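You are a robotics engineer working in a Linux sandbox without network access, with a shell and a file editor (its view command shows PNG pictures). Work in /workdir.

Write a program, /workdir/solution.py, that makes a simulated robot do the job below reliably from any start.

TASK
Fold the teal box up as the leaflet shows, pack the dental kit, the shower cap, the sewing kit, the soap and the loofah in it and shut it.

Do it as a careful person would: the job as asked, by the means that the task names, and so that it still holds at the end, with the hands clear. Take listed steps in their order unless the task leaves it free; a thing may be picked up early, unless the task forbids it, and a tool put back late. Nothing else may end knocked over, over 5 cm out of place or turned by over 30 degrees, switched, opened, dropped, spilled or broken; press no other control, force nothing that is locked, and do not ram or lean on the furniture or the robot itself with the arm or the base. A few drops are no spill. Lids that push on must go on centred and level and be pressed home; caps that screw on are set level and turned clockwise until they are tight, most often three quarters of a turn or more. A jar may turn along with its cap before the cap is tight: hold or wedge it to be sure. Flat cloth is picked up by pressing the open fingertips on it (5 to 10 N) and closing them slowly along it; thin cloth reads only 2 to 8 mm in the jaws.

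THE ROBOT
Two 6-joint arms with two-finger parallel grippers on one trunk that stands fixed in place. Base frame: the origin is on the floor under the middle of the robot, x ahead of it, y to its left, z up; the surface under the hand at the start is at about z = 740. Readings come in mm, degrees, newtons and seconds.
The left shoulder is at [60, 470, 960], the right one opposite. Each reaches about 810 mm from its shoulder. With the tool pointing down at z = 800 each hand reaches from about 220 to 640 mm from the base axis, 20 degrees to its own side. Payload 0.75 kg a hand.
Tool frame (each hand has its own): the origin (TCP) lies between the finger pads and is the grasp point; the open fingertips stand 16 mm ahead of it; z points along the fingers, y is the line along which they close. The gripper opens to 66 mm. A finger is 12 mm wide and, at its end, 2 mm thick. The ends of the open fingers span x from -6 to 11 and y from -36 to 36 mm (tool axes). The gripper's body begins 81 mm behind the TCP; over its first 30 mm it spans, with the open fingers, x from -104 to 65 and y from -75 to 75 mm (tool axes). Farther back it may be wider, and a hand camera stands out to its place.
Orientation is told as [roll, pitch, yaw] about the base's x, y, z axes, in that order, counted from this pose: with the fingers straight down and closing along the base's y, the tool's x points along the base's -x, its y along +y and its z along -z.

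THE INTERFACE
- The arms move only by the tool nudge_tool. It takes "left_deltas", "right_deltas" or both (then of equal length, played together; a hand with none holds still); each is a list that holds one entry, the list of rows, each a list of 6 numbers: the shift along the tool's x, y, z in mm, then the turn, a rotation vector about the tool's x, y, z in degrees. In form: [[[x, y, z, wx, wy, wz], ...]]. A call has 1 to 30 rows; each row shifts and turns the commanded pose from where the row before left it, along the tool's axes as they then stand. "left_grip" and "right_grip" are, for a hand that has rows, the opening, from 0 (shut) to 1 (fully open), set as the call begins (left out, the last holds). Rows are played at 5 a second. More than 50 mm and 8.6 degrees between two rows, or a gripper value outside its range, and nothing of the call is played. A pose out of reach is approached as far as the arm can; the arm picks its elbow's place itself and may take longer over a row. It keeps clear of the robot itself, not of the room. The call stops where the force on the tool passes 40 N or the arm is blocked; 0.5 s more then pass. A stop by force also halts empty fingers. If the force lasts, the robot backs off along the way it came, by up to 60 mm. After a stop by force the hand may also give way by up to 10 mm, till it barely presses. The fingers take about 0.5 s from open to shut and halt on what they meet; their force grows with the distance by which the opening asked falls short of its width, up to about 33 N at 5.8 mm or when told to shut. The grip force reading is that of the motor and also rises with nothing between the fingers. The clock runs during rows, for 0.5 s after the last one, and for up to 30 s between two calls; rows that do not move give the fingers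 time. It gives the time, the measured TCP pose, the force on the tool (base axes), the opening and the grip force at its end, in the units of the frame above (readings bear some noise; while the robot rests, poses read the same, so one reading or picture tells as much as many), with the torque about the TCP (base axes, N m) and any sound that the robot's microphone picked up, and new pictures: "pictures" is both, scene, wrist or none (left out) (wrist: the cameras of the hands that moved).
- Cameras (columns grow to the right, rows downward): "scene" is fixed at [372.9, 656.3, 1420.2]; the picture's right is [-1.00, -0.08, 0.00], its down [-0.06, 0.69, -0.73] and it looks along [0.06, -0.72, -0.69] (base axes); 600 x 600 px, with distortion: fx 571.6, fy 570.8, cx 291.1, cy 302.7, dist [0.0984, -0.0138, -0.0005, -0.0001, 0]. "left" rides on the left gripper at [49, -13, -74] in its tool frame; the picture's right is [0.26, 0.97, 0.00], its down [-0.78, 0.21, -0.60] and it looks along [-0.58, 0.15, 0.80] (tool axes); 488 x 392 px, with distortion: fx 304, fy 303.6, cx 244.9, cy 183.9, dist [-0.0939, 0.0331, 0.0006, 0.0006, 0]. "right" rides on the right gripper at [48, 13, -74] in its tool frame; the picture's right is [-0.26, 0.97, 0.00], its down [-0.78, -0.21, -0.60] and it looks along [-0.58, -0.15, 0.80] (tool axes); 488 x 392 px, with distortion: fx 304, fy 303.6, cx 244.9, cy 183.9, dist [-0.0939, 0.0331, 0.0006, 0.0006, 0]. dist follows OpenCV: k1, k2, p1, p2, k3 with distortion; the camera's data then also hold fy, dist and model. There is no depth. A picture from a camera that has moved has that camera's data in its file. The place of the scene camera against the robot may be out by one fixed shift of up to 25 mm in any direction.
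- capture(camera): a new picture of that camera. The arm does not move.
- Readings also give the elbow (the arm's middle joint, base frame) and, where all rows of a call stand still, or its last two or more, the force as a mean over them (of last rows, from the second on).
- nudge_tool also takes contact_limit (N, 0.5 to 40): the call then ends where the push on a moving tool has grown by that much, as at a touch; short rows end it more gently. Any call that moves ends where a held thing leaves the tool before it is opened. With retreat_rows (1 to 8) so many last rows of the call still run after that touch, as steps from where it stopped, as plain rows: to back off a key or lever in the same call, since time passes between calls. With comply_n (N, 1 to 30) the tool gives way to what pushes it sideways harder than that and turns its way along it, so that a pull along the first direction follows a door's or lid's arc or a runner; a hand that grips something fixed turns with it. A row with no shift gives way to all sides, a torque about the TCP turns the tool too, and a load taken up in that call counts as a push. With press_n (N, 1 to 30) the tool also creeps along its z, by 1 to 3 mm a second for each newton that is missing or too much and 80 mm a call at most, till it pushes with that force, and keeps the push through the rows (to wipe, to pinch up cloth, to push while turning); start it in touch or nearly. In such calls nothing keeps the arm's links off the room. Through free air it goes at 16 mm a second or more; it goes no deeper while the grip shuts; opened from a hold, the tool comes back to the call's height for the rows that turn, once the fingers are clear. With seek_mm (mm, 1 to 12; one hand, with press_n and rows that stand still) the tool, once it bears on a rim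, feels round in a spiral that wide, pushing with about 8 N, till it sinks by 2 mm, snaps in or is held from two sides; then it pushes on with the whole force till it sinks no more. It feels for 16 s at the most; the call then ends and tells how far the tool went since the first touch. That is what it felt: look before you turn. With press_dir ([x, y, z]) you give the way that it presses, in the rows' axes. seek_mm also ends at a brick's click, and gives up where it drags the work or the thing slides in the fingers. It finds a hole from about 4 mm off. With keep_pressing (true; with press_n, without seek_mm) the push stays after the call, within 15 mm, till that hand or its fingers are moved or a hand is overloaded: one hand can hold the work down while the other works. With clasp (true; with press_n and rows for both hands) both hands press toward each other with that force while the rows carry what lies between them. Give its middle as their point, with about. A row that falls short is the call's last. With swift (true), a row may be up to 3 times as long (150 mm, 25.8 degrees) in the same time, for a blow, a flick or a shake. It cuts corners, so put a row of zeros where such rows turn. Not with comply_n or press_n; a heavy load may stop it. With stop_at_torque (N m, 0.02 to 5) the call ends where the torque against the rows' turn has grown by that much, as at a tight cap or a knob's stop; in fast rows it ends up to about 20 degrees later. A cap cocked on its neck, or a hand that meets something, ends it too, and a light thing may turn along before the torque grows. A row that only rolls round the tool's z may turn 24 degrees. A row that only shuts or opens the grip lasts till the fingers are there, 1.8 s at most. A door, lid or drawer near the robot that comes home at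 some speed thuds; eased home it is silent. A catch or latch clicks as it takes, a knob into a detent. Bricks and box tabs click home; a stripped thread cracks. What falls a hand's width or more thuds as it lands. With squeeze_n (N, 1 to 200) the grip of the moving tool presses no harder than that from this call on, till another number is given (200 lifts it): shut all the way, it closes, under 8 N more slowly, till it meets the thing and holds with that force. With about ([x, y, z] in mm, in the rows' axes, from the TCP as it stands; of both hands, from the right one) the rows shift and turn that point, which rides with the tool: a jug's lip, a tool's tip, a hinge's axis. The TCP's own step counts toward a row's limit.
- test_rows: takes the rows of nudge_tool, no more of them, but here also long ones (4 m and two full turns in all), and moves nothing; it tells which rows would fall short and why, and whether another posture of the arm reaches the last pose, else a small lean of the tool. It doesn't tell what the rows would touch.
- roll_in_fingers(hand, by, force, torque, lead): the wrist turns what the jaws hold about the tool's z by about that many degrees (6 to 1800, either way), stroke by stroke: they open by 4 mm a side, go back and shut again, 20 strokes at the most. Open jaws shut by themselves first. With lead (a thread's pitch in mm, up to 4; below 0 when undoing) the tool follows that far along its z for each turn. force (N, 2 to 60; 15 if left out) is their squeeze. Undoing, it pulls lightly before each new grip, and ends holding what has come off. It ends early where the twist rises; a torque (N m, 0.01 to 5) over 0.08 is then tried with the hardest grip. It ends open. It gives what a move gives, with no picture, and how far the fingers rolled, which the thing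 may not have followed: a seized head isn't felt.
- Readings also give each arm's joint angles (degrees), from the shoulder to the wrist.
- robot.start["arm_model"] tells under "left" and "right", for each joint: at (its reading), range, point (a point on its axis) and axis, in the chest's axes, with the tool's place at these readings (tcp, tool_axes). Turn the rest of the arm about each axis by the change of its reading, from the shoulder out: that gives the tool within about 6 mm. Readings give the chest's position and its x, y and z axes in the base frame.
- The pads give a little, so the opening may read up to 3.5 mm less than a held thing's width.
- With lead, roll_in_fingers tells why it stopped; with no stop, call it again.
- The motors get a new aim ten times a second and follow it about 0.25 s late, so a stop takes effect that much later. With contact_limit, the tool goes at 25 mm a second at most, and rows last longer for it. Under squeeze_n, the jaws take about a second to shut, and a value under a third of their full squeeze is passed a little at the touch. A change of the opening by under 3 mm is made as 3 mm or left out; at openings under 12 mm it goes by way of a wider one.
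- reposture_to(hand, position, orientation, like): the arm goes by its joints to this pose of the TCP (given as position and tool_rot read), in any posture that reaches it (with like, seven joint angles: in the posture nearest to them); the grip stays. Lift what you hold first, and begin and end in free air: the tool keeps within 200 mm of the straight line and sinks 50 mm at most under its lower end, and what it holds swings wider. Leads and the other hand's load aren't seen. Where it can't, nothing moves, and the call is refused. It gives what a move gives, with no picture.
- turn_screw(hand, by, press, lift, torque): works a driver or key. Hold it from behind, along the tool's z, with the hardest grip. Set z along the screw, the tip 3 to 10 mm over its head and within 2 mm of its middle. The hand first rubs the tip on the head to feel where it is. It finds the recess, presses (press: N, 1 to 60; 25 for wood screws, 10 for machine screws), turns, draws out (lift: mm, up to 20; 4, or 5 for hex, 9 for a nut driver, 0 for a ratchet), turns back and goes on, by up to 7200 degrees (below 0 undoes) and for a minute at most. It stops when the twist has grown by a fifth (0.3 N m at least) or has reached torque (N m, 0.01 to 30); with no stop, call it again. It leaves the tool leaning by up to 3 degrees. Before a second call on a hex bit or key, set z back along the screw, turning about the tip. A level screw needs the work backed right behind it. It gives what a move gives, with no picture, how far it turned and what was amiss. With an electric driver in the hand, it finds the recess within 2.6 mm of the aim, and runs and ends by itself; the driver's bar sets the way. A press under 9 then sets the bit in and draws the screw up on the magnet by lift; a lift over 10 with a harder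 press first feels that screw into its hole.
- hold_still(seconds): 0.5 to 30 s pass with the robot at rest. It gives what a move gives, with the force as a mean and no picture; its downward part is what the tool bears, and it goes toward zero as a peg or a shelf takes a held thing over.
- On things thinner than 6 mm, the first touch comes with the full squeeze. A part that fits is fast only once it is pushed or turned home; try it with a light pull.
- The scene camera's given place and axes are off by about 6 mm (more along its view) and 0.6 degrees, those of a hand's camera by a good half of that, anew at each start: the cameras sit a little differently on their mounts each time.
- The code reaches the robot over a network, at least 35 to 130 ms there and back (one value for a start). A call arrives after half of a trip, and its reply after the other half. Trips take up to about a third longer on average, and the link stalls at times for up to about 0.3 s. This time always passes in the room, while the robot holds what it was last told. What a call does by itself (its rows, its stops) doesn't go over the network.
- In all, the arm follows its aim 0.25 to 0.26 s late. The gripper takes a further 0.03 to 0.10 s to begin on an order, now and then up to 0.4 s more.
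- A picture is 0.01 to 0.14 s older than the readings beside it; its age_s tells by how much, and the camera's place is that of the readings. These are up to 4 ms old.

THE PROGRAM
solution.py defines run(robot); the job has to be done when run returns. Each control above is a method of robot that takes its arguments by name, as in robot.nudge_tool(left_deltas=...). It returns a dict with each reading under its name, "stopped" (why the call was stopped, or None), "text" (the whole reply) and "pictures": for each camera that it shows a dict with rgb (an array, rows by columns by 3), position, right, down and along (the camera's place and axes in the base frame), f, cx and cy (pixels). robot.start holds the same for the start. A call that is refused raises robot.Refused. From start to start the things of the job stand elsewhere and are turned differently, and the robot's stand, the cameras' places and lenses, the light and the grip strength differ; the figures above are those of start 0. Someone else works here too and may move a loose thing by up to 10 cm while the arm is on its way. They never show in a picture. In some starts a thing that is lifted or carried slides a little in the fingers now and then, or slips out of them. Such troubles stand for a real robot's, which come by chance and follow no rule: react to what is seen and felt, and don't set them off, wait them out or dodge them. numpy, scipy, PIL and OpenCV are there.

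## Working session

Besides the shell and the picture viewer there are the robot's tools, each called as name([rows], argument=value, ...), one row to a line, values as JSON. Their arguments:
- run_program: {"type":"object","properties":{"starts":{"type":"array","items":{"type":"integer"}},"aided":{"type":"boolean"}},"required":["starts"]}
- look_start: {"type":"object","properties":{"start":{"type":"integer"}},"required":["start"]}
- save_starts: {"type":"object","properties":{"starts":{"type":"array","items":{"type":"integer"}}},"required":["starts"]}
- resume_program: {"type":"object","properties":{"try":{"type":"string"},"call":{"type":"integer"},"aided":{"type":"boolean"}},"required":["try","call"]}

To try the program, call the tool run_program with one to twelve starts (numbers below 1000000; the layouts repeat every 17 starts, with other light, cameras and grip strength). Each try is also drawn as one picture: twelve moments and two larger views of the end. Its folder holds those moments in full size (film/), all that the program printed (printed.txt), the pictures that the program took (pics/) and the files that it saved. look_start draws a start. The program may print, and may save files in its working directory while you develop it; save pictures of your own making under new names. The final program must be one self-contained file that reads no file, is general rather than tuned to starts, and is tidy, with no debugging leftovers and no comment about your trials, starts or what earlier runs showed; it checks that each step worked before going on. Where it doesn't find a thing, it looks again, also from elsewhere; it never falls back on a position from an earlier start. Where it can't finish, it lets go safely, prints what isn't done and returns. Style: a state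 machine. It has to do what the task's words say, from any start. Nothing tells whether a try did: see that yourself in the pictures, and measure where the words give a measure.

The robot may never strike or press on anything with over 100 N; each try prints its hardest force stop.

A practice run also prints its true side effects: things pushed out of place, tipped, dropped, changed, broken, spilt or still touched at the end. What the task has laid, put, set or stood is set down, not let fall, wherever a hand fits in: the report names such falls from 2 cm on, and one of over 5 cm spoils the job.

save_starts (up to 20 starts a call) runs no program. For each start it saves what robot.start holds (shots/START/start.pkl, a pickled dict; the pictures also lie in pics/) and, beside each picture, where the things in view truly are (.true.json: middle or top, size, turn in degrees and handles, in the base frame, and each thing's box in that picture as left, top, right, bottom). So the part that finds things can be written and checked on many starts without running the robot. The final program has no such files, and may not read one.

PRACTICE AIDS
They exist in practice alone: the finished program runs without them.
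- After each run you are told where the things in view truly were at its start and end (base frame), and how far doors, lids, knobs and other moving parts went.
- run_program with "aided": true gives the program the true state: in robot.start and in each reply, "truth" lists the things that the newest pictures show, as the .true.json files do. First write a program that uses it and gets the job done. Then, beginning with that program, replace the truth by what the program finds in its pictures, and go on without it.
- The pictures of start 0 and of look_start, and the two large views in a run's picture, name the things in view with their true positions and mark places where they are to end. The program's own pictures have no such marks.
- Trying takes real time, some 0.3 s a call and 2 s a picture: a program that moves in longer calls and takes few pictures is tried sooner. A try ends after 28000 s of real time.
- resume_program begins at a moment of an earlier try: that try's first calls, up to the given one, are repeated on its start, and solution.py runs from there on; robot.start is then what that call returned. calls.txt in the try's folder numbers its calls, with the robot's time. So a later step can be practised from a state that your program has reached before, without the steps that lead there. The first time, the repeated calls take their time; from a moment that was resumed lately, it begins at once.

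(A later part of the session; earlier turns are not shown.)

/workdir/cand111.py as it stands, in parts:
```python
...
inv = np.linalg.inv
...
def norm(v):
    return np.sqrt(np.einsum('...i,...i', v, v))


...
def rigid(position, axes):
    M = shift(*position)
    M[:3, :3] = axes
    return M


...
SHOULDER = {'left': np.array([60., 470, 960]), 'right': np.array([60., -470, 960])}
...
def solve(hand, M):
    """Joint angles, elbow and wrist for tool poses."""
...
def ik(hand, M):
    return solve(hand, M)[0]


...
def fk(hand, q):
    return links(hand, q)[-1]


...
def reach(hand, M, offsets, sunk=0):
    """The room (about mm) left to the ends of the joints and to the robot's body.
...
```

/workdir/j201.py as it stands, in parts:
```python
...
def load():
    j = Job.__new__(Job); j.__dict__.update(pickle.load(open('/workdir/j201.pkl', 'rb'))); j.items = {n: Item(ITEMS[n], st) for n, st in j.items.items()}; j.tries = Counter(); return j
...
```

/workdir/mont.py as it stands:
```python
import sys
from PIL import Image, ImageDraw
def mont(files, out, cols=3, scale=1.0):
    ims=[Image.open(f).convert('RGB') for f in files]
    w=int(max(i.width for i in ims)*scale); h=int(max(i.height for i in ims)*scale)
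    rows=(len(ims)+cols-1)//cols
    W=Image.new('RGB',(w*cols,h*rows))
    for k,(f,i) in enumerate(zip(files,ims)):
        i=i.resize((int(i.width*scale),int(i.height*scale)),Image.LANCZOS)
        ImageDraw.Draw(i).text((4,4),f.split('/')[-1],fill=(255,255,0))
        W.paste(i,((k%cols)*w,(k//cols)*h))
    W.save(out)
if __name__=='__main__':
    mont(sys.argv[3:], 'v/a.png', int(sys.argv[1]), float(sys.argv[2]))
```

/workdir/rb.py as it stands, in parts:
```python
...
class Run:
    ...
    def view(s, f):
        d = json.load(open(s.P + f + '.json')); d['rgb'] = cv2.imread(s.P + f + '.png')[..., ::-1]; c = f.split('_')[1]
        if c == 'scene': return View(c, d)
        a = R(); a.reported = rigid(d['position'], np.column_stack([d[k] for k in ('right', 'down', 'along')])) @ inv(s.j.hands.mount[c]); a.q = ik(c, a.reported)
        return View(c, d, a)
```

```bash
cd /workdir && cat exp3.py; cat devjob.py; cat dev_solution.py; cat cfg.json; sed -n 200,260p src/p1_geometry.py; awk 'NR>519 && NR<600' runs/111_start207/calls.txt | awk '{printf "%s:%s:%s ", $1,$2,substr($4,1,1)} NR%14==0{print ""}'
```

```text
"""resume 105_start255013 at call 602 with a job rebuilt from its pictures"""
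from devjob import *
RUN = '/workdir/runs/105_start255013/pics/'
def rebuild():
    start = pickle.load(open('/workdir/shots/255013/start.pkl', 'rb'))
    class R: pass
    r = R(); r.start = start; j = Job(r)
    def view(f):
        d = json.load(open(RUN + f + '.json')); d['rgb'] = cv2.imread(RUN + f + '.png')[..., ::-1]; c = f.split('_')[1]
        if c == 'scene': return View(c, d)
        a = R(); a.reported = rigid(d['position'], np.column_stack([d[k] for k in ('right', 'down', 'along')])) @ inv(j.hands.mount[c]); a.q = ik(c, a.reported)
        return View(c, d, a)
    tours = iter([['005_right', '006_left'], ['010_right', '011_left'], ['015_right', '016_left'], ['022_right', '023_left'], ['025_right', '027_left'], ['030_right', '031_left']])
    j.tour = lambda *a, **k: [view(f) for f in next(tours)]
    j.hands.capture = lambda *a: [view('028_scene')]
    j.survey(); print(j.box[:4], j.board, j.sight.errors)
    j.box = np.array([352.0, 28.0, 740.0, -11.0, 0.0, 90.0, 90.0, 90.0, 24.0, -0.0, 50.0, 90.0, 90.0, 90.0, 100.0, 90.0, 90.0, 90.0, 98.0])
    j.done = set(sum(STAGES, [])) | {'sewing kit'}
    V = [view(f) for f in ('592_right', '593_left', '594_scene', '597_right', '598_left', '599_scene')]
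    print(j.watch_box(V), j.watch_box(V), j.box)
    j.items['sewing kit'] = Item(ITEMS['sewing kit'], np.array([382.0, 27.0, 743.0, -104.0, 0])); print(j.watch_item('sewing kit', V[3:], 100))
    j.items['dental kit'] = Item(ITEMS['dental kit'], np.array([278.0, 435.0, 740.0, 89.0, 0])); print(j.watch_item('dental kit', [view('621_right'), view('622_left')], 100), j.items['dental kit'].state); print(j.watch_item('dental kit', [view('625_left')], 120))
    print({k: i.state for k, i in j.items.items()}); j.refresh_room()
    d = {k: getattr(j, k) for k in ('sight', 'room', 'box', 'board', 'board_home', 'done')}; d['items'] = {k: i.state for k, i in j.items.items()}
    pickle.dump(d, open('/workdir/j255.pkl', 'wb'))
def run(robot):
    r = rec.Rec(robot); out = sys.stdout; sys.stdout = open('out.txt', 'w', buffering=1)
    try:
        r.start = dict(r.start, time=0); s = Dev(r); s.__dict__.update(pickle.load(open('/workdir/j255.pkl', 'rb'))); s.items = {n: Item(ITEMS[n], st) for n, st in s.items.items()}
        for h, arm in s.hands.arm.items(): arm.offsets = s.sight.errors[h][6:]; arm.aim, arm.last = arm.pose(), arm.q
        class R: start = pickle.load(open('/workdir/shots/255013/start.pkl', 'rb'))
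        s.hands.mount = Hands(R).mount; s.hands.clicks = 2
        s.state = s.choose; s.run()
    except Exception: traceback.print_exc(file=sys.stdout)
    finally: r.dump(); sys.stdout = out
if __name__ == '__main__': rebuild()
"""Development wrapper round the job: logs truth against estimates, saves and resumes."""
import sys, time, pickle, json, os, traceback
import prog, rec
from prog import *
Room.missteps = 0
CFG = json.load(open('/workdir/cfg.json'))
NAMES = {'front': 'front wall', 'top': 'wall top', 'inner': 'inner wall', 'back': 'back wall', 'right': 'right side', 'left': 'left side'}
def short(n): return ''.join(w[0] for w in n.split('_')) if '_' in n else n[:2] if n != 'left' and n != 'right' else n[0].upper()
def tname(n, truth):
    k = NAMES.get(n, n.replace('_', ' '))
    return k if k in truth else next((t for t in truth if t.endswith(k.split()[-1]) and t.startswith(k.split()[0]) or t == 'lid ' + k), k)
class Stop(Exception): pass
class Dev(Job):
    def __init__(s, r):
        s.r = r; s.troubles = 0
        if r.start.get('time', 1) > 0:
            d = min((pickle.load(open('/workdir/runs/%s.pkl' % f, 'rb')) for f in CFG['resume']), key=lambda d: sum(norm(np.subtract(t['centre'], d['truth'].get(n, t)['centre'])) for n, t in r.now.items() if 'centre' in t)); r.calls = d.pop('calls'); r.truth = d.pop('truth'); s.__dict__.update(d)
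            s.hands.robot = r; s.state = getattr(s, CFG.get('state', 'choose')); s.tries = Counter()
            s.items = {n: Item(ITEMS[n], st) for n, st in s.items.items()}
            exec(CFG.get('patch', ''))
        else: super().__init__(r)
        move = s.hands.move
        def logged(paths, loads={}, grips={}, **o):
            if CFG.get('split') and s.r.calls in CFG['split'] and not o.get('inner'):
                begin = {h: s.hands.arm[h].load.copy() for h in paths}; n = len(next(iter(paths.values())))
                for i in range(n):
                    r = move({h: p[i:i + 1] for h, p in paths.items()}, {h: begin[h] + (np.array(loads[h]) - begin[h]) * (i + 1) / n for h in paths}, grips, pictures='wrist' if i < 3 else None, **o); s.show(paths)
                return r
            try: return move(paths, loads, grips, **o)
            except Blocked as b: print('      STOP', b); raise
            finally: s.show(paths)
        s.hands.move = logged
    def angles(s, now=True):
        T = s.r.now if now else s.r.truth
        return ' '.join('%s=%.0f' % (short(n), T[tname(n, T)]['now']) for n in BOX.names[1:] if abs(T.get(tname(n, T), {}).get('now', 0)) > 1.5)
    def show(s, paths):
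        F = stand(s.box) if s.box is not None else np.eye(4); out = []
        if getattr(s, 'frame', None) is not None: F = F @ s.frame
        for h in paths:
            a = s.hands.arm[h]; R = s.hands.readings
            out.append('%s%s e%s F%s g%.0f' % (h[0].upper(), np.round(apply(inv(F) @ a.pose(), MID)).astype(int), np.round(a.error() @ F[:3, :3]).astype(int), np.round(np.array(R[h + '_wrist_force']) @ F[:3, :3]).astype(int), a.width))
        b = s.r.now.get('teal box'); heard = [l for l in s.hands.readings['text'].split('\n') if 'heard' in l]
        print('     ', s.r.calls, ' '.join(' '.join(out).split()).replace('[ ', '['), b and '%d,%d,%d/%d/%d' % (*b['centre'], b['yaw'], b['tilt']), s.angles(), *heard)
    def watch_box(s, views, rivals=()):
        s.r.seen.append((s.r.calls, len(views), s.box.copy(), list(rivals), 'look')); old = s.box; ok = super().watch_box(views, rivals); d = norm((s.box - old)[[0, 1, 3]] * [1, 1, 3]); b = s.r.truth.get('teal box'); T = s.r.truth
        if b: print('   see', s.r.calls, 'box', s.box[[0, 1, 3, 4]], 'err', s.box[:2] - b['centre'][:2], '%.1f' % wrap(s.box[3] - b['yaw']), 'tilt', b['tilt'], 'moved %.0f' % d,
                    ' '.join('%s=%.0f/%.0f' % (short(n), s.box[BOX.index(n)], t) for n in BOX.names[1:] for t in [T.get(tname(n, T), {}).get('now', 0)] if max(abs(t), abs(s.box[BOX.index(n)])) > 2.5))
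        if not ok: print('BOX NOT SEEN')
        return ok
    def check_box(s, views):
        s.r.seen.append((s.r.calls, len(views), s.box.copy(), [], 'check')); ok = super().check_box(views)
        if not ok: print('the box seems moved')
        return ok
    def watch_item(s, name, views, radius):
        ok = super().watch_item(name, views, radius); t = s.r.truth.get(name); st = s.items[name].state
        print('   see', s.r.calls, name, ok, st[:4], t and ('err', st[:2] - t['centre'][:2], round((st[3] - t['yaw'] + 90) % 180 - 90, 1), t['centre'][2], t['tilt']))
        return ok
    def look_at_board(s, expected):
        super().look_at_board(expected); t = s.r.truth.get('sundries board')
        print('   see', s.r.calls, 'board', s.board[:4], t and ('err', s.board[:2] - t['centre'][:2], round((s.board[3] - t['yaw'] + 90) % 180 - 90, 1)))
    def perform(s, hand, stroke, place, press):
        s.frame = stroke.frame
        try: return super().perform(hand, stroke, place, press)
        finally: s.frame = None
    def save(s):
        d = {k: v for k, v in s.__dict__.items() if k not in ('r', 'state', 'step', 'plan', 'troubles')}
        h = s.hands; keep = h.robot, h.__dict__.pop('move'), h.views, h.readings; h.robot, h.views, h.readings = None, [], dict(h.readings, pictures={})
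        d.update(calls=s.r.calls, truth=s.r.truth, items={n: i.state for n, i in s.items.items()})
        pickle.dump(d, open('job%d.pkl' % s.r.calls, 'wb')); h.robot, h.move, h.views, h.readings = keep
    def run(s):
        t0 = time.time()
        while s.state:
            n = s.state.__name__
            if n in ('choose', 'pack'): s.save()
            if n not in ('choose', 'prepare'):
                p = s.plan if n == 'fold' else None
                print('==', s.r.calls, 't%.0f' % s.hands.readings['time'], 'real%.0f' % (time.time() - t0), n, *((s.step.name, p.hand, 'margin %.0f' % p.margin) if p else ()))
            if set(CFG.get('until', ['never'])) <= s.done or time.time() - t0 > CFG.get('real', 1e9): break
            try: s.state = s.state()
            except Failed as trouble:
                s.troubles += 1; s.state = s.recover(trouble)
            if s.troubles > CFG.get('troubles', 99) or max(v for k, v in [*s.tries.items(), ('fold', 0)] if 'fold' in k) > CFG.get('folds', 99): break
        print('== end', s.r.calls, 't%.0f' % s.hands.readings['time'], 'real%.0f' % (time.time() - t0), sorted(s.done))
def run(robot):
    r = rec.Rec(robot); out = sys.stdout; sys.stdout = open('out.txt', 'w', buffering=1)
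    try: Dev(r).run()
    except Exception: traceback.print_exc(file=sys.stdout)
    finally: r.dump(); sys.stdout = out
import os, sys
os.environ['OMP_NUM_THREADS'] = os.environ['OPENBLAS_NUM_THREADS'] = '1'
sys.path.insert(0, '/workdir')
from devjob import run
{"troubles": 10, "folds": 5, "real": 3600}
    fore = wrist[..., None, :] + t * (elbow - wrist)[..., None, :]
    upper = elbow[..., None, :] + t[:4] * (SHOULDER[hand] - elbow)[..., None, :]
    return np.concatenate([apply(M, balls[:, :3]), fore, upper], -2), np.r_[balls[:, 3], [33] * 5, 48, [38] * 4]


def reach(hand, M, offsets, sunk=0):
    """The room (about mm) left to the ends of the joints and to the robot's body.

    The joints are off by the offsets, and the command of a hand that presses is sunk below its pose.
    """
    q, _, wrist = solve(hand, M)
    q, span = q - offsets, norm(wrist - SHOULDER[hand])
    joints = np.minimum.reduce([596 - span, span - 170, 3 * (67.5 - q[..., 1]), 3 * (150 - abs(q[..., 3])),
                                3 * (121 - q[..., 4]), 3 * (q[..., 4] - 12), 3 * (167 - abs(q[..., 5]))])
    body = np.array(gap(placed(HULL, shift(z=-sunk) @ M), BODY) + 8)
    near = (joints > -10) & (body > 0) & (body < 60)
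    body[near] = np.minimum(body[near], gap(placed(HULL, shift(z=-sunk) @ fk(hand, q[near])), BODY))
    return np.minimum(joints + 10, body)


def unbroken(hand, paths):
    """Whether the joints can follow these paths without a jump."""
    return (abs(np.diff(ik(hand, paths), axis=-2)) < 90).all((-1, -2))


def apart(first, second):
    """The room between two sets of balls, less what the robot keeps between its arms."""
    (A, a), (B, b) = first, second
    return (norm(A[..., :, None, :] - B[..., None, :, :]) - a[:, None] - b).min((-1, -2)) - 10
520:868.9:n 521:869.7:r 522:870.7:n 523:871.8:n 524:872.7:n 525:873.5:r 526:874.6:n 527:875.6:n 528:878.6:n 529:885.1:n 530:886.5:n 531:887.3:r 532:887.3:c 533:887.4:c 
534:887.4:c 535:891.0:n 536:891.0:c 537:891.1:c 538:891.1:c 539:906.7:n 540:909.9:n 541:912.3:n 542:912.3:c 543:912.4:c 544:912.4:c 545:913.8:n 546:914.8:n 547:915.9:n 
548:916.0:c 549:916.7:n 550:918.1:n 551:919.5:n 552:920.4:n 553:922.6:n 554:923.7:n 555:924.9:n 556:927.6:n 557:928.4:r 558:929.4:n 559:930.7:n 560:931.9:n 561:932.8:n 
562:933.6:r 563:934.8:n 564:935.8:n 565:937.7:n 566:938.4:r 567:939.7:n 568:940.9:n 569:941.8:n 570:943.0:n 571:944.1:n 572:948.7:r 573:950.3:n 574:950.4:c 575:950.4:c 
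576:950.5:c 577:952.6:n 578:952.6:c 579:952.7:c 580:952.7:c 581:966.1:n 582:967.3:n 583:968.2:n 584:969.4:n 585:970.8:n 586:973.4:n 587:974.5:n 588:975.5:n 589:976.6:n 
590:977.6:n 591:978.4:r 592:979.3:n 593:980.5:n 594:981.4:n 595:982.6:n 596:983.5:n 597:984.3:r 598:985.2:n 599:986.4:n 
```

```bash
cd /workdir && P=runs/111_start207/pics && python3 mont.py 3 0.8 $P/484_scene.png $P/490_scene.png $P/562_scene.png $P/566_scene.png $P/572_scene.png $P/604_scene.png && ls v | head
```

```text
a.png
all0.png
all1.png
all2.png
b.png
```

View /workdir/v/a.png

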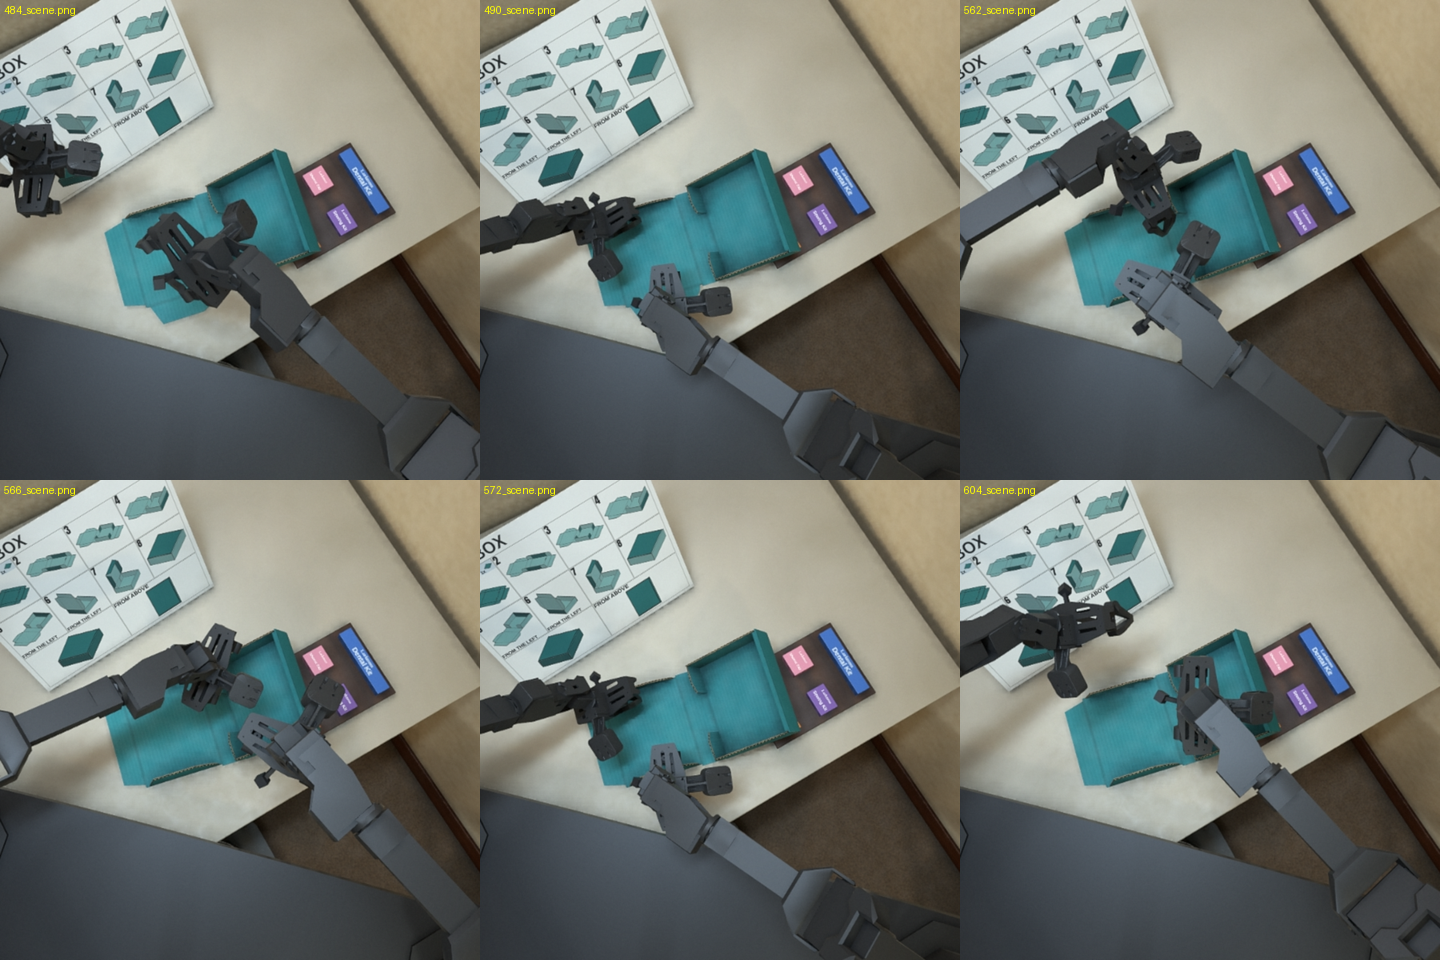

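```bash
cd /workdir && cat > t1.py <<'E'
from rb import *
np.set_printoptions(precision=1, suppress=True, linewidth=200)
r = Run('111_start207'); j = r.j
print(j.sight.errors)
for f in r.names:
    if 'scene' not in f and 478 < int(f.split('_')[0]) < 680:
        v = r.view(f); d = json.load(open(r.P + f + '.json')); c = f.split('_')[1]
        M = rigid(d['position'], np.column_stack([d[k] for k in ('right', 'down', 'along')])) @ inv(j.hands.mount[c])
        q = ik(c, M); P = fk(c, q + j.hands.arm[c].offsets)
        print(f, r.when[f], M[:3, 3], q, 'reach', reach(c, P[None], j.hands.arm[c].offsets), 'span', norm(solve(c, M)[2] - SHOULDER[c]), norm(solve(c, P)[2] - SHOULDER[c]))
E
python3 t1.py
cat > solution.py <<'E'
def run(robot):
    print(robot.start['text'])
E
```

```text
{'left': array([-1.4, -2.9,  4.5, -0.1, -0.1, -0.1, -1.2,  0.1, -0.2,  1.7, -1.2,  0.7]), 'right': array([-0.7, -2.8, -4.6, -0.3, -0. , -0. , -1.1, -0.4,  0.1,  0.9,  2.7,  0.1]), 'scene': array([ 3.6,  6.6,  0.2, -0.5,  0.1,  1. ])}
482_right (455, 780.9) [ 313.1  128.6 1026.9] [61.8 35.7 53.6 22.2 52.5 83.7] reach [41.1] span 565.0693256467738 564.9074000075396
483_left (456, 781.0) [400.3 341.8 923.9] [-15.8   9.3 105.5  -9.5  70.5  60.2] reach [107.] span 412.36974582737633 413.335020376648
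488_right (461, 801.1) [268.8  83.1 806.5] [ 72.1  55.8  48.7  -8.8  70.3 142.1] reach [24.7] span 573.8537495789197 573.7097392938665
489_left (462, 801.2) [420.9 193.3 789. ] [ -30.2   26.2  120.8  -86.5   16.7 -163.3] reach [21.] span 349.885674732901 350.9615081521899
494_right (467, 804.8) [268.8  83.  806.5] [ 72.1  55.8  48.8  -8.8  70.3 142.1] reach [24.7] span 573.7643656619756 573.620160381798
560_right (532, 887.3) [279.   47.2 988.4] [68.5 37.4 48.2 -4.1 85.  82.2] reach [31.3] span 574.8022543709186 574.6603317211146
561_left (533, 887.4) [418.  101.3 930.8] [-36.   36.7  63.9 -26.3  85.   10.9] reach [62.3] span 543.1000579152239 543.683484180466
564_right (536, 891.0) [345.2 -54.9 989.8] [56.4 22.6 72.7 -2.3 74.8 70.7] reach [85.3] span 520.8981791363595 520.6690723688938
565_left (537, 891.1) [496.4  67.5 866.5] [-42.1  38.6  72.5  -2.3  45.4  61.3] reach [83.7] span 521.6107090952199 522.2805118537584
570_right (542, 912.3) [269.1  82.3 805.8] [ 71.9  56.2  48.1  -8.3  71.1 141.7] reach [25.3] span 574.9792976495922 574.8377684684774
571_left (543, 912.4) [421.9 191.8 790.1] [ -30.2   26.2  120.2  -84.    17.  -165.1] reach [15.6] span 352.31605983707914 353.3881284308143
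576_right (548, 916.0) [269.1  82.3 805.7] [ 71.9  56.2  48.1  -8.3  71.1 141.7] reach [25.3] span 574.9791875811699 574.8376581550561
602_right (574, 950.4) [416.7  54.  954.7] [ 57.5  42.   49.9  -6.5  61.8 133. ] reach [34.4] span 571.7844540200916 571.6360027763321
603_left (575, 950.4) [525.3 201.3 967.4] [-25.   15.1  97.8 -27.2  30.8 156.2] reach [42.3] span 441.45803168481416 442.360310508073
606_right (578, 952.6) [ 457.5  -17.8 1038. ] [ 49.5  33.3  49.3  -2.5  70.7 123.7] reach [33.3] span 572.8113986347995 572.6651324551837
607_left (579, 952.7) [584.9 101.4 968.1] [-32.3  34.2  66.6 -14.2  39.7 137.8] reach [68.7] span 536.7096414755621 537.3204020117108
636_right (608, 996.1) [281.9  43.1 987.5] [68.  36.8 49.4 -3.9 84.6 81.4] reach [33.5] span 572.6685642457369 572.5219919636346
637_left (609, 996.2) [433.8 192.7 972.1] [-32.9  20.   80.1  -8.8  77.1  56.6] reach [105.2] span 500.0479384892737 500.7915123324305
641_right (613, 1001.4) [436.5 -49.5 943.7] [46.6 39.2 53.4  4.6 79.2 75.1] reach [40.7] span 565.5103429252488 565.3492628822643
642_left (614, 1001.4) [470.9 143.3 915.1] [-36.8  22.4  90.4  -6.3  44.2  69.3] reach [106.6] span 467.28101791007407 468.119451951113
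652_right (624, 1019.7) [334.4  24.9 918.6] [62.1 38.9 58.9 -3.3 72.6 76.2] reach [51.7] span 554.4595343687746 554.2786309093556
653_left (625, 1019.8) [433.  191.9 972.3] [-33.1  20.   80.   -8.7  77.3  56.8] reach [104.9] span 500.382429230415 501.12493714509554
656_right (628, 1022.2) [435.1 -48.9 943.1] [46.6 39.4 53.2  4.8 79.6 75.3] reach [40.2] span 565.9172344787108 565.7569391512205
657_left (629, 1022.3) [470.8 144.5 915.7] [-36.8  22.3  90.5  -5.9  44.3  68.7] reach [106.8] span 466.8753773910469 467.7148808420892
666_right (638, 1045.1) [343.3  28.1 922.3] [61.4 40.2 55.8 -3.2 73.9 75.4] reach [45.4] span 560.7601922751428 560.590258901219
667_left (639, 1045.2) [468.2 218.7 958.2] [-21.6  32.5  66.  -24.6  92.8  52.4] reach [67.2] span 538.2087418706524 538.8132294977165
670_right (642, 1048.3) [436.9 -49.1 941.5] [46.5 39.5 53.4  4.9 79.1 75. ] reach [40.6] span 565.5129187771479 565.3518436880419
671_left (643, 1048.4) [469.3 144.3 915.1] [-36.9  22.   91.   -6.2  43.9  69.1] reach [105.6] span 465.1510709657341 465.9950949110328
675_right (647, 1063.7) [269.8  81.4 804.8] [ 71.9  56.   48.7  -8.7  70.6 141.7] reach [25.6] span 573.8714079105699 573.727436182861
676_left (648, 1063.8) [421.1 190.5 789.2] [-30.5  26.4 120.1 -83.7  16.8  13.7] reach [24.5] span 352.8139450671318 353.885237547522
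```

resume_program(try="111_start207", call=486)

```text
start 207: the program ran to its end; ended at 833 s after 0 calls; force stops 2, the hardest at 40 N; side effects: none; picture: runs/112_start207/film.png
truly, at the start (base frame, mm): teal box middle [317.0, 129.0, 741.0], turned 52.0 degrees; dental kit middle [612.0, -200.0, 758.0], turned -136.0 degrees; teal box inside top [316.0, 130.0, 743.0], turned 52.0 degrees; shower cap middle [589.0, -108.0, 758.0], turned -136.0 degrees; sewing kit middle [520.0, -175.0, 756.0], turned -136.0 degrees; soap middle [527.0, -45.0, 757.0], turned -136.0 degrees; loofah middle [459.0, -112.0, 759.0], turned -136.0 degrees; teal box front wall middle [406.0, 60.0, 741.0], turned to -0.0 degrees (shut 90.0, open 0.0); teal box wall top middle [429.0, 42.0, 741.0], turned to -0.0 degrees (shut 90.0, open 0.0); teal box back wall middle [228.0, 198.0, 741.0], turned to -0.0 degrees (shut 90.0, open 0.0); teal box left side middle [239.0, 28.0, 741.0], turned to 0.0 degrees (shut 90.0, open 0.0); teal box right side middle [395.0, 229.0, 741.0], turned to 0.0 degrees (shut 90.0, open 0.0); teal box inner wall middle [451.0, 25.0, 741.0], turned to -0.0 degrees (shut 90.0, open 0.0); teal box left front ear middle [328.0, -41.0, 741.0], turned to -0.0 degrees (shut 90.0, open 0.0); teal box right front ear middle [484.0, 160.0, 741.0], turned to -0.0 degrees (shut 90.0, open 0.0); teal box left back ear middle [151.0, 97.0, 741.0], turned to 0.0 degrees (shut 90.0, open 0.0)
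truly, at the end (base frame, mm): teal box middle [478.0, -22.0, 790.0], turned 32.0 degrees; dental kit middle [612.0, -200.0, 758.0], turned -136.0 degrees; teal box inside top [477.0, -20.0, 790.0], turned 32.0 degrees; shower cap middle [589.0, -108.0, 758.0], turned -136.0 degrees; sewing kit middle [520.0, -175.0, 756.0], turned -136.0 degrees; loofah middle [459.0, -112.0, 759.0], turned -136.0 degrees; teal box right lid wing middle [449.0, 204.0, 761.0], turned to 97.8 degrees (shut 90.0, open 0.0); teal box left lid wing middle [289.0, 105.0, 761.0], turned to 98.0 degrees (shut 90.0, open 0.0); teal box lid middle [371.0, 152.0, 742.0], turned to -0.4 degrees (shut 90.0, open 0.0); teal box left back ear middle [372.0, 11.0, 764.0], turned to 88.2 degrees (shut 90.0, open 0.0); teal box lid flap middle [317.0, 239.0, 742.0], turned to 0.1 degrees (shut 90.0, open 0.0); teal box right back ear middle [496.0, 88.0, 765.0], turned to 89.5 degrees (shut 90.0, open 0.0); teal box back wall middle [427.0, 61.0, 742.0], turned to 34.2 degrees (shut 90.0, open 0.0); teal box left side middle [384.0, -63.0, 811.0], turned to 89.8 degrees (shut 90.0, open 0.0); teal box right side middle [557.0, 44.0, 811.0], turned to 89.8 degrees (shut 90.0, open 0.0); teal box left front ear middle [446.0, -107.0, 858.0], turned to 89.6 degrees (shut 90.0, open 0.0)
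truly, parts that move: teal box front wall turns from 90 (shut) to 0 (open) degrees: -0 at the start, -3.3 to 90.5 on the way, 89.5 at the end; teal box wall top turns from 90 (shut) to 0 (open) degrees: -0 at the start, -0.2 to 132.7 on the way, 94.2 at the end; teal box back wall turns from 90 (shut) to 0 (open) degrees: -0 at the start, -0.9 to 91.4 on the way, 34.2 at the end; teal box left side turns from 90 (shut) to 0 (open) degrees: 0 at the start, 0 to 161 on the way, 89.8 at the end; teal box right side turns from 90 (shut) to 0 (open) degrees: 0 at the start, 0 to 161.3 on the way, 89.8 at the end; teal box inner wall turns from 90 (shut) to 0 (open) degrees: -0 at the start, -0 to 109.7 on the way, 85 at the end; teal box left front ear turns from 90 (shut) to 0 (open) degrees: -0 at the start, -78.4 to 157.3 on the way, 89.6 at the end; teal box right front ear turns from 90 (shut) to 0 (open) degrees: -0 at the start, -78.6 to 159.3 on the way, 89.6 at the end
time: 833.2
left_position: [420.7, 193.8, 815.3]
left_tool_rot: [36.0, -2.3, -146.7]
left_wrist_force: [4.7, -2.7, -5.1]
left_wrist_torque: [0.07, -0.11, 0.22]
left_gripper_width: 0.0
left_gripper_force: 25.7
left_joint angles: [30.1, 21.9, 0.0, 120.9, 74.5, 17.6, 175.3]
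left_elbow: [205.1, 385.9, 1216.2]
left hand out of reach, approached as far as the arm can: row 4 (row 4: joint 6 at its end (1 is at the shoulder); short by 14.0 mm and 0.0 degrees)
right_position: [312.2, 105.2, 845.9]
right_tool_rot: [9.4, 15.8, -57.3]
right_wrist_force: [1.3, 0.5, -4.3]
right_wrist_torque: [0.16, 0.0, -0.05]
right_gripper_width: 65.9
right_gripper_force: 0.0
right_joint angles: [63.7, 53.5, 0.0, 47.0, 9.4, 63.4, 119.2]
right_elbow: [182.8, -222.1, 1090.0]
left joints allow a turn about the tool's z of: [350.0, 0.0]
chest position: [-0.1, -0.0, 960.1]
chest axes: [[1.0, 0.0, 0.0], [0.0, 1.0, 0.0], [0.0, 0.0, 1.0]]
stops so far: 2, the hardest at 40 N
```

```bash
cd /workdir && cp cand111.py solution.py; grep -n "def \|^class " src/p6_plan.py; sed -n 272,400p src/p8_job.py
```

```text
16:def varied(costs, failures):
21:def poses_of(stroke):
25:def key_poses(stroke):
35:def pressing(spots, tilts):
43:def snagging(poses):
48:def slippery(poses):
53:def poking(poses, normal):
58:def places_of(rows):
63:def tipping(state, tilt):
68:def wall_grips(state):
81:class Step:
87:    def __init__(self, name, state):
101:    def vary(self, failures, slips):
107:    def angle(self, part):
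110:    def achieved(self, state, lenient):
112:        def angle(*parts):
122:    def add(self, frame, moves, cost=0):
125:    def sweep(self, part, passed, failed):
129:    def design_side(self):
137:    def design_ear(self):
146:    def design_front(self):
155:    def design_inner(self):
163:    def design_tabs(self):
169:    def design_back(self):
170:        def tipped(*angles):
180:    def design_lid_part(self):
189:    def design_shut(self):
202:    def within_reach(self, places):
204:        def near(hand, poses):
211:    def choose_holds(self):
227:class Chart:
230:    def __init__(self, room, state):
246:    def way(self, k):
259:class Room:
262:    def __init__(self, desk, leaflet, offsets):
267:    def inside(self, points):
271:    def fits(self, state, places):
284:    def free(self, hand, poses, opening=OPEN, board=True, sunk=0):
292:    def plan(self, step, place, least=ENOUGH, thorough=True):
315:    def roomy(self, states, chart):
325:    def workplaces(self, step, chart):
336:    def ranked(self, rated, steps, chart):
338:        def worth(value, k):
344:    def suits(self, step, place, least=ENOUGH, thorough=True):
349:    def best_hand(self, paths, costs, opening, board=True, hands=HANDS):
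356:    def legs(self, states):
376:    def slide(self, spots, way, blocks, drawback, hands=HANDS):
389:    def drag(self, spots, states, blocks):
393:    def shove(self, shape, state, heading, distance, blocks, turn=0, slack=0, height=0):
410:    def clasp(self, shape, state, goal, blocks):
            return self.choose
        if self.box[4]:
            raise Hopeless('no place for packing')
        self.piling = True
        return self.choose if self.next_item() else self.dislodge

    def bring_box(self, chart, goals, tilt):
        """Takes the box to the first of the goals that it can be brought to; tells whether there was one."""
        for way in map(chart.way, itertools.islice(goals, 40)):
            if chart.walled:
                legs = self.room.legs(tipping(self.box, way[0][4])[:-1] + way + tipping(way[-1], tilt)[1:])
            else:
                spots = apply(stand(self.box), grid(range(-60, 61, 30), range(-60, 61, 30), [3]))
                drag = self.room.drag(spots, way, self.room.board)
                legs = drag and len(way) > 1 and [(*leg, way) for leg in drag.items()]
            for hand, path, states in legs or []:
                self.pinch_along(hand, path, states) if chart.walled else self.slide_along({hand: path}, 14, 5)
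                self.place_box(states[-1])
                self.look_at_box((0, 130 * bool(self.box[4]), 0), rockings(self.box))
            if legs:
                return True
        return False

    def make_room(self):
        """Pushes the board away from the box till the folds are made."""
        x, y = self.board[:2] - self.box[:2]
        self.board_waits = set(sum(self.queue[:-1] or self.queue, [])) | (self.board_waits or set())
        if not self.shift_board(np.arange(max(120 - norm((self.board - self.board_home)[:2]), 40), 30, -20), atand(y, x) + SWERVES):
            raise Hopeless('no place for the fold ' + self.queue[0][0])
        return self.choose

    def fetch_board(self):
        """Pushes the board so that an item on it comes within reach."""
        borne = [name for name in self.unpacked() if BOARD.bears(self.board, self.items[name].state[:3])]
        if not borne:
            return self.clear_item
        waits, self.board_waits = self.board_waits, {borne[0]}
        if self.shift_board((70, 95, 120, 45), range(0, 360, 15), (0, -25, 25), lambda then: then.within_reach(borne[0]) > AMPLE - 4):
            return self.review
        self.board_waits = waits
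        if not self.stand_off(self.board_home):
            raise Hopeless('the ' + borne[0] + ' is out of reach')
        return self.fetch_board

    def clear_item(self):
        """Takes the box away from an item on the table that no hand gets at."""
        name = self.unpacked()[0]
        if not self.stand_off(self.items[name].state):
            raise Hopeless('the ' + name + ' is out of reach')
        return self.choose

    def put_board_back(self):
        """Pushes the board home: straight, with the box out of the way, by way of another place, or once the box is shut."""
        self.attempt('putting the board back')
        self.look_at_board(self.board[:2])
        if self.push_board(self.board_home, 15) < 35:
            self.board_waits = None
        elif not self.stand_off(self.board_home) and not self.shift_board((40, 70, 100), range(0, 360, 15), (self.board_home[3] - self.board[3], 0)):
            self.board_waits = {'shut'}
        return self.review

    def stand_off(self, place):
        """Takes the box farther from a place; tells whether that could be done."""
        chart, rim = Chart(self.room, self.box), BOX.rim_points(BOX.frames(unplaced(self.box)))[::13]
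        far = np.minimum(norm((apply(places_of(chart.rows), rim) - place[:3])[..., :2]).min(1), 260)
        goals = [k for k in self.room.roomy([self.box], chart)[0] if far[k] > far[0] + 30][:400]
        return self.bring_box(chart, sorted(goals, key=lambda k: chart.far[k] / 30 - far[k]), 0)

    def shift_board(self, distances, headings, turns=(0,), helps=bool):
        """Pushes the board to the first place that helps and from which it can be pushed home; tells whether there was one."""
        def moved(turn, distance, heading):
            return self.imagine(self.box, self.board + [distance * cosd(heading), distance * sind(heading), 0, turn, 0])

        @functools.cache
        def useful(way):
            then = moved(*way)
            return self.room.inside(then.board[:3]) > 70 and self.push_toward(then.board, BOX.blocks(self.box), 20, 0) and helps(then)

        self.attempt('moving the board', 12)
        self.look_at_board(self.board[:2])
        for doubt, way in itertools.product((1, .6, .3), itertools.product(turns, distances, headings)):
            if (useful(way) and all(moved(*way + doubt * off).push_toward(self.board_home, [], 0, 15) for off in grid((-10, 10), [15], [0]))
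                    and all(moved(*way + doubt * off).push_toward(self.board_home, [], 0, 30, True) for off in grid([0], [0], (-15, 15)))):
                goal, awkward = moved(*way).board, [name for name in self.unpacked() if self.within_reach(name) < ENOUGH]
                self.push_board(goal, 35)
                if not (helps(self) and self.push_toward(self.board_home, [], 0, 15)):
                    self.push_board(goal, 12)
                self.board_waits |= {name for name in awkward if self.within_reach(name) > ENOUGH + 3}
                return True
        return False

    def push_toward(self, goal, blocks, clearance, widest, rough=False):
        """The push that takes the board nearest to a state and keeps it clear of the blocks; a rough one may turn it or end early."""
        x, y = goal[:2] - self.board[:2]
        ways, obstacles = grid(SWERVES[abs(SWERVES) <= widest], (1, .75, .5) if rough else [1]), self.item_blocks() + blocks
        for swerve, share in sorted(ways, key=lambda way: np.hypot(sind(way[0]), (1 - way[1]) * cosd(way[0]))):
            heading, distance = atand(y, x) + swerve, np.hypot(x, y) * cosd(swerve) * share
            end = np.r_[self.board[:2] + distance * cosd(heading - np.array([0, 90])), goal[2:]]
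            if gap((BOARD.rim_points(BOARD.frames(end)), 0), self.room.fixtures + blocks) > clearance:
                push = (not swerve and self.room.clasp(BOARD, self.board, end, obstacles)
                        or distance > 12 and self.room.shove(BOARD, self.board, heading, distance, obstacles, goal[3] - self.board[3], 16 * rough))
                if push:
                    return push

    def push_board(self, goal, tolerance):
        """Pushes the board as near to a state as it can be brought, with one hand only half a long way at a time; tells how far off it still is."""
        def amiss():
            return max(norm(goal[:2] - self.board[:2]), 1.5 * abs(goal[3] - self.board[3]))

        for _ in range(5):
            box = BOX.blocks(self.box)
            push = amiss() > tolerance and (self.push_toward(goal, box, -1, 25) or self.push_toward(goal, box, -1, 45, True))
            if not push:
                break
            before, loose = self.board, norm(goal[:2] - self.board[:2]) * (len(push) == 1)
            self.slide_along({hand: path[:5] if loose > 85 else path for hand, path in push.items()}, 3, 3, 6 if loose > 45 else 15)
            self.look_at_board(goal[:2])
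            if offset(self.board, before) < 8:
                self.room.missteps += 1
        return amiss()

    def fold(self):
        """Makes the planned fold, with the other hand holding the box down."""
        step, plan, hands = self.step, self.plan, self.hands
        self.attempt('getting to ' + step.name, 3 * TRIES)
        worker, holder = plan.hand, OTHER[plan.hand]
        goals = {worker: stand(self.box) @ poses_of(plan.stroke)[0]}
        if step.press:
            goals[holder] = stand(self.box) @ shift(z=30) @ plan.hold
```

```bash
cd /workdir && sed -n 400,470p src/p8_job.py; sed -n 1,15p src/p6_plan.py; sed -n 284,314p src/p6_plan.py; python3 - <<'E'
import pickle
s = pickle.load(open('/workdir/shots/3/start.pkl','rb'))
for h in ('left','right'):
    m = s['arm_model'][h]
    print([ (j['range']) for j in (m['joints'] if 'joints' in m else [])], list(m.keys()))
E
```

```text
            goals[holder] = stand(self.box) @ shift(z=30) @ plan.hold
        self.approach(goals, {worker: plan.stroke.moves[0].grip, holder: 0}, stand(self.box) @ poses_of(plan.stroke))
        if not self.check_box(hands.capture(*goals, 'scene')):
            return self.review
        self.attempt('the fold ' + step.name)
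        self.done.discard('inspection')
        if step.press:
            self.hold_down(holder, stand(self.box) @ plan.hold, step.press, step.tolerance)
        close = self.sight.fit(BOX, hands.capture(worker), self.box, BOX.modes(x=2, y=2, yaw=.6) + self.bends(self.box), (10, 6, 4, 3))[0]
        place, after = stand(close if offset(close, self.box) < 5 else self.box), step.after
        try:
            reached = self.perform(worker, plan.stroke, place, step.press)
            if reached:
                after = BOX.state(after, **{step.name: at_rest(reached)})
        except Failed as trouble:
            print(step.name + ':', trouble)
            self.withdraw(worker, max(BOX.corners(BOX.frames(s))[:, 2].max() for s in step.states))
            after = step.before
        if step.press:
            self.let_go(holder)
        self.box = np.r_[self.box[:4], after[4:]]
        self.look_at_box(plan.stroke.frame[:3, 3], [step.after, step.before] + step.failures)
        if step.achieved(self.box, self.tries['the fold ' + step.name] > 2) and (step.name != 'tabs' or hands.clicks or self.tries['the fold tabs'] > 2):
            self.done.add(step.name)
            if step.name == 'tabs':
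                self.box = BOX.state(self.box, **dict.fromkeys(TRAY, 90))
        elif step.name == 'tabs':
            self.done.discard('inner')
        elif self.tries['the fold ' + step.name] % 3 == 0:
            return self.try_elsewhere
        return self.choose

    def try_elsewhere(self):
        """Takes the box to another place for a fold that keeps failing here."""
        chart = Chart(self.room, self.box)
        places = self.room.workplaces(Step(self.step.name, self.box), chart)
        self.bring_box(chart, [k for _, k in places if chart.far[k] > 40], self.box[4])
        return self.choose

    def pack(self):
        """Takes an item to the box, or to a place from which that can be done."""
        name = self.next_item()
        if not name:
            hopeful = any(self.within_reach(name) > -np.inf or in_box(self.items[name], self.box, 12) for name in self.unpacked())
            return self.set_out if hopeful and self.tries['moving the box for packing'] < 8 else self.dislodge
        self.attempt('packing the ' + name, 10)
        self.seek(name)
        way = self.find_transfer(name)
        if way and self.pick(name, way):
            self.put(name, way)
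            self.seek(name)
            if self.stowed(name):
                self.done.add(name)
        return self.choose

    def dislodge(self):
        """Slides an item so that it, or one beside it, can be taken more easily; one that is in the box may stay as it is."""
        self.attempt('pushing an item')
        for name in self.unpacked():
            self.seek(name)
        if self.next_item():
            return self.pack
        rating = max(map(self.within_reach, self.unpacked()))
        for dragged, distance, name, swerve, side in itertools.product((False, True), (35, 60, 85), self.unpacked(), (0, -20, 20), range(0, 360, 90)):
            shape, state = self.items[name]
            heading, blocks = state[3] + side + swerve, self.blocks(name)
            way = state + np.linspace(0, distance, 7)[:, None] * [cosd(heading), sind(heading), 0, 0, 0]
            swept = np.concatenate([apply(stand(s), outline_points(shape)) for s in way[1:]])
            if self.floor_at(way[-1, :3], name) != state[2] or self.room.inside(way[-1, :3]) < 40 or gap((swept, 0), blocks) <= 0:
                continue
            if dragged:
# ------------------------------------------------------------------ planning

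SIDES = ['right', 'left']
EARS = [f'{side}_{end}_ear' for end in ('front', 'back') for side in SIDES]
TRAY = SIDES + EARS + ['front', 'top', 'inner']
LID_PARTS = ['right_wing', 'left_wing', 'flap']
STAGES = [SIDES, EARS, ['front'], ['inner'], ['tabs'], ['back'], LID_PARTS]
WALL_TOP, STANDING = 54.1, 65
ENOUGH, AMPLE = 12, 20
SHUT_HAND = hand_balls(0)[hand_balls(0)[:, 2] < 0]

Stroke = namedtuple('Stroke', 'frame moves flip cost')
Plan = namedtuple('Plan', 'score margin hand stroke hold')


    def free(self, hand, poses, opening=OPEN, board=True, sunk=0):
        """The room left to a hand at work, which keeps off the board too unless it works there."""
        room = reach(hand, poses, self.offsets[hand], sunk)
        near = room > 0
        balls = arm_balls(hand, poses[near], hand_balls(opening))
        room[near] = np.minimum(room[near], gap(balls, self.fixtures + self.board * board) + 4)
        return room

    def plan(self, step, place, least=ENOUGH, thorough=True):
        """The best way to do a step with the box at this place, if there is one."""
        keys, plans = place @ step.keys, []
        tips = apply(keys, [OUTER, INNER])
        footed = np.where(tips[..., 2] < TABLE + 6, self.inside(tips) - 15, 99).min((1, 2))
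        for hand, other in OTHER.items():
            margin = np.minimum(np.minimum(self.free(hand, keys).min(1) * unbroken(hand, keys), footed)[:, None], step.pair)
            if step.press:
                margin[:, (margin.max(0) < least) | (self.inside(apply(place, step.spots)) < 25)] = -99
                used = margin.max(0) >= least
                margin[:, used] = np.minimum(margin[:, used], self.free(other, place @ step.holds[used], 0, sunk=12))
            score = np.where(margin < least, -np.inf, np.minimum(margin, 28) - step.cost)
            for k in np.argsort(-score, axis=None)[:30 if thorough else 1]:
                i, j = np.unravel_index(k, score.shape)
                if score[i, j] == -np.inf:
                    break
                hold, m = step.holds[j] if step.press else None, min(margin[i, j], 28)
                if step.press and thorough:
                    m = min(m, apart(arm_balls(hand, keys[i]), arm_balls(other, place @ hold)).min())
                if m >= least:
                    plans.append(Plan(m - step.cost[i, j], m, hand, step.strokes[i], hold))
        return max(plans, key=lambda p: p.score, default=None)

[] ['at', 'range', 'point', 'axis', 'slides', 'tcp', 'tool_axes']
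[] ['at', 'range', 'point', 'axis', 'slides', 'tcp', 'tool_axes']
```

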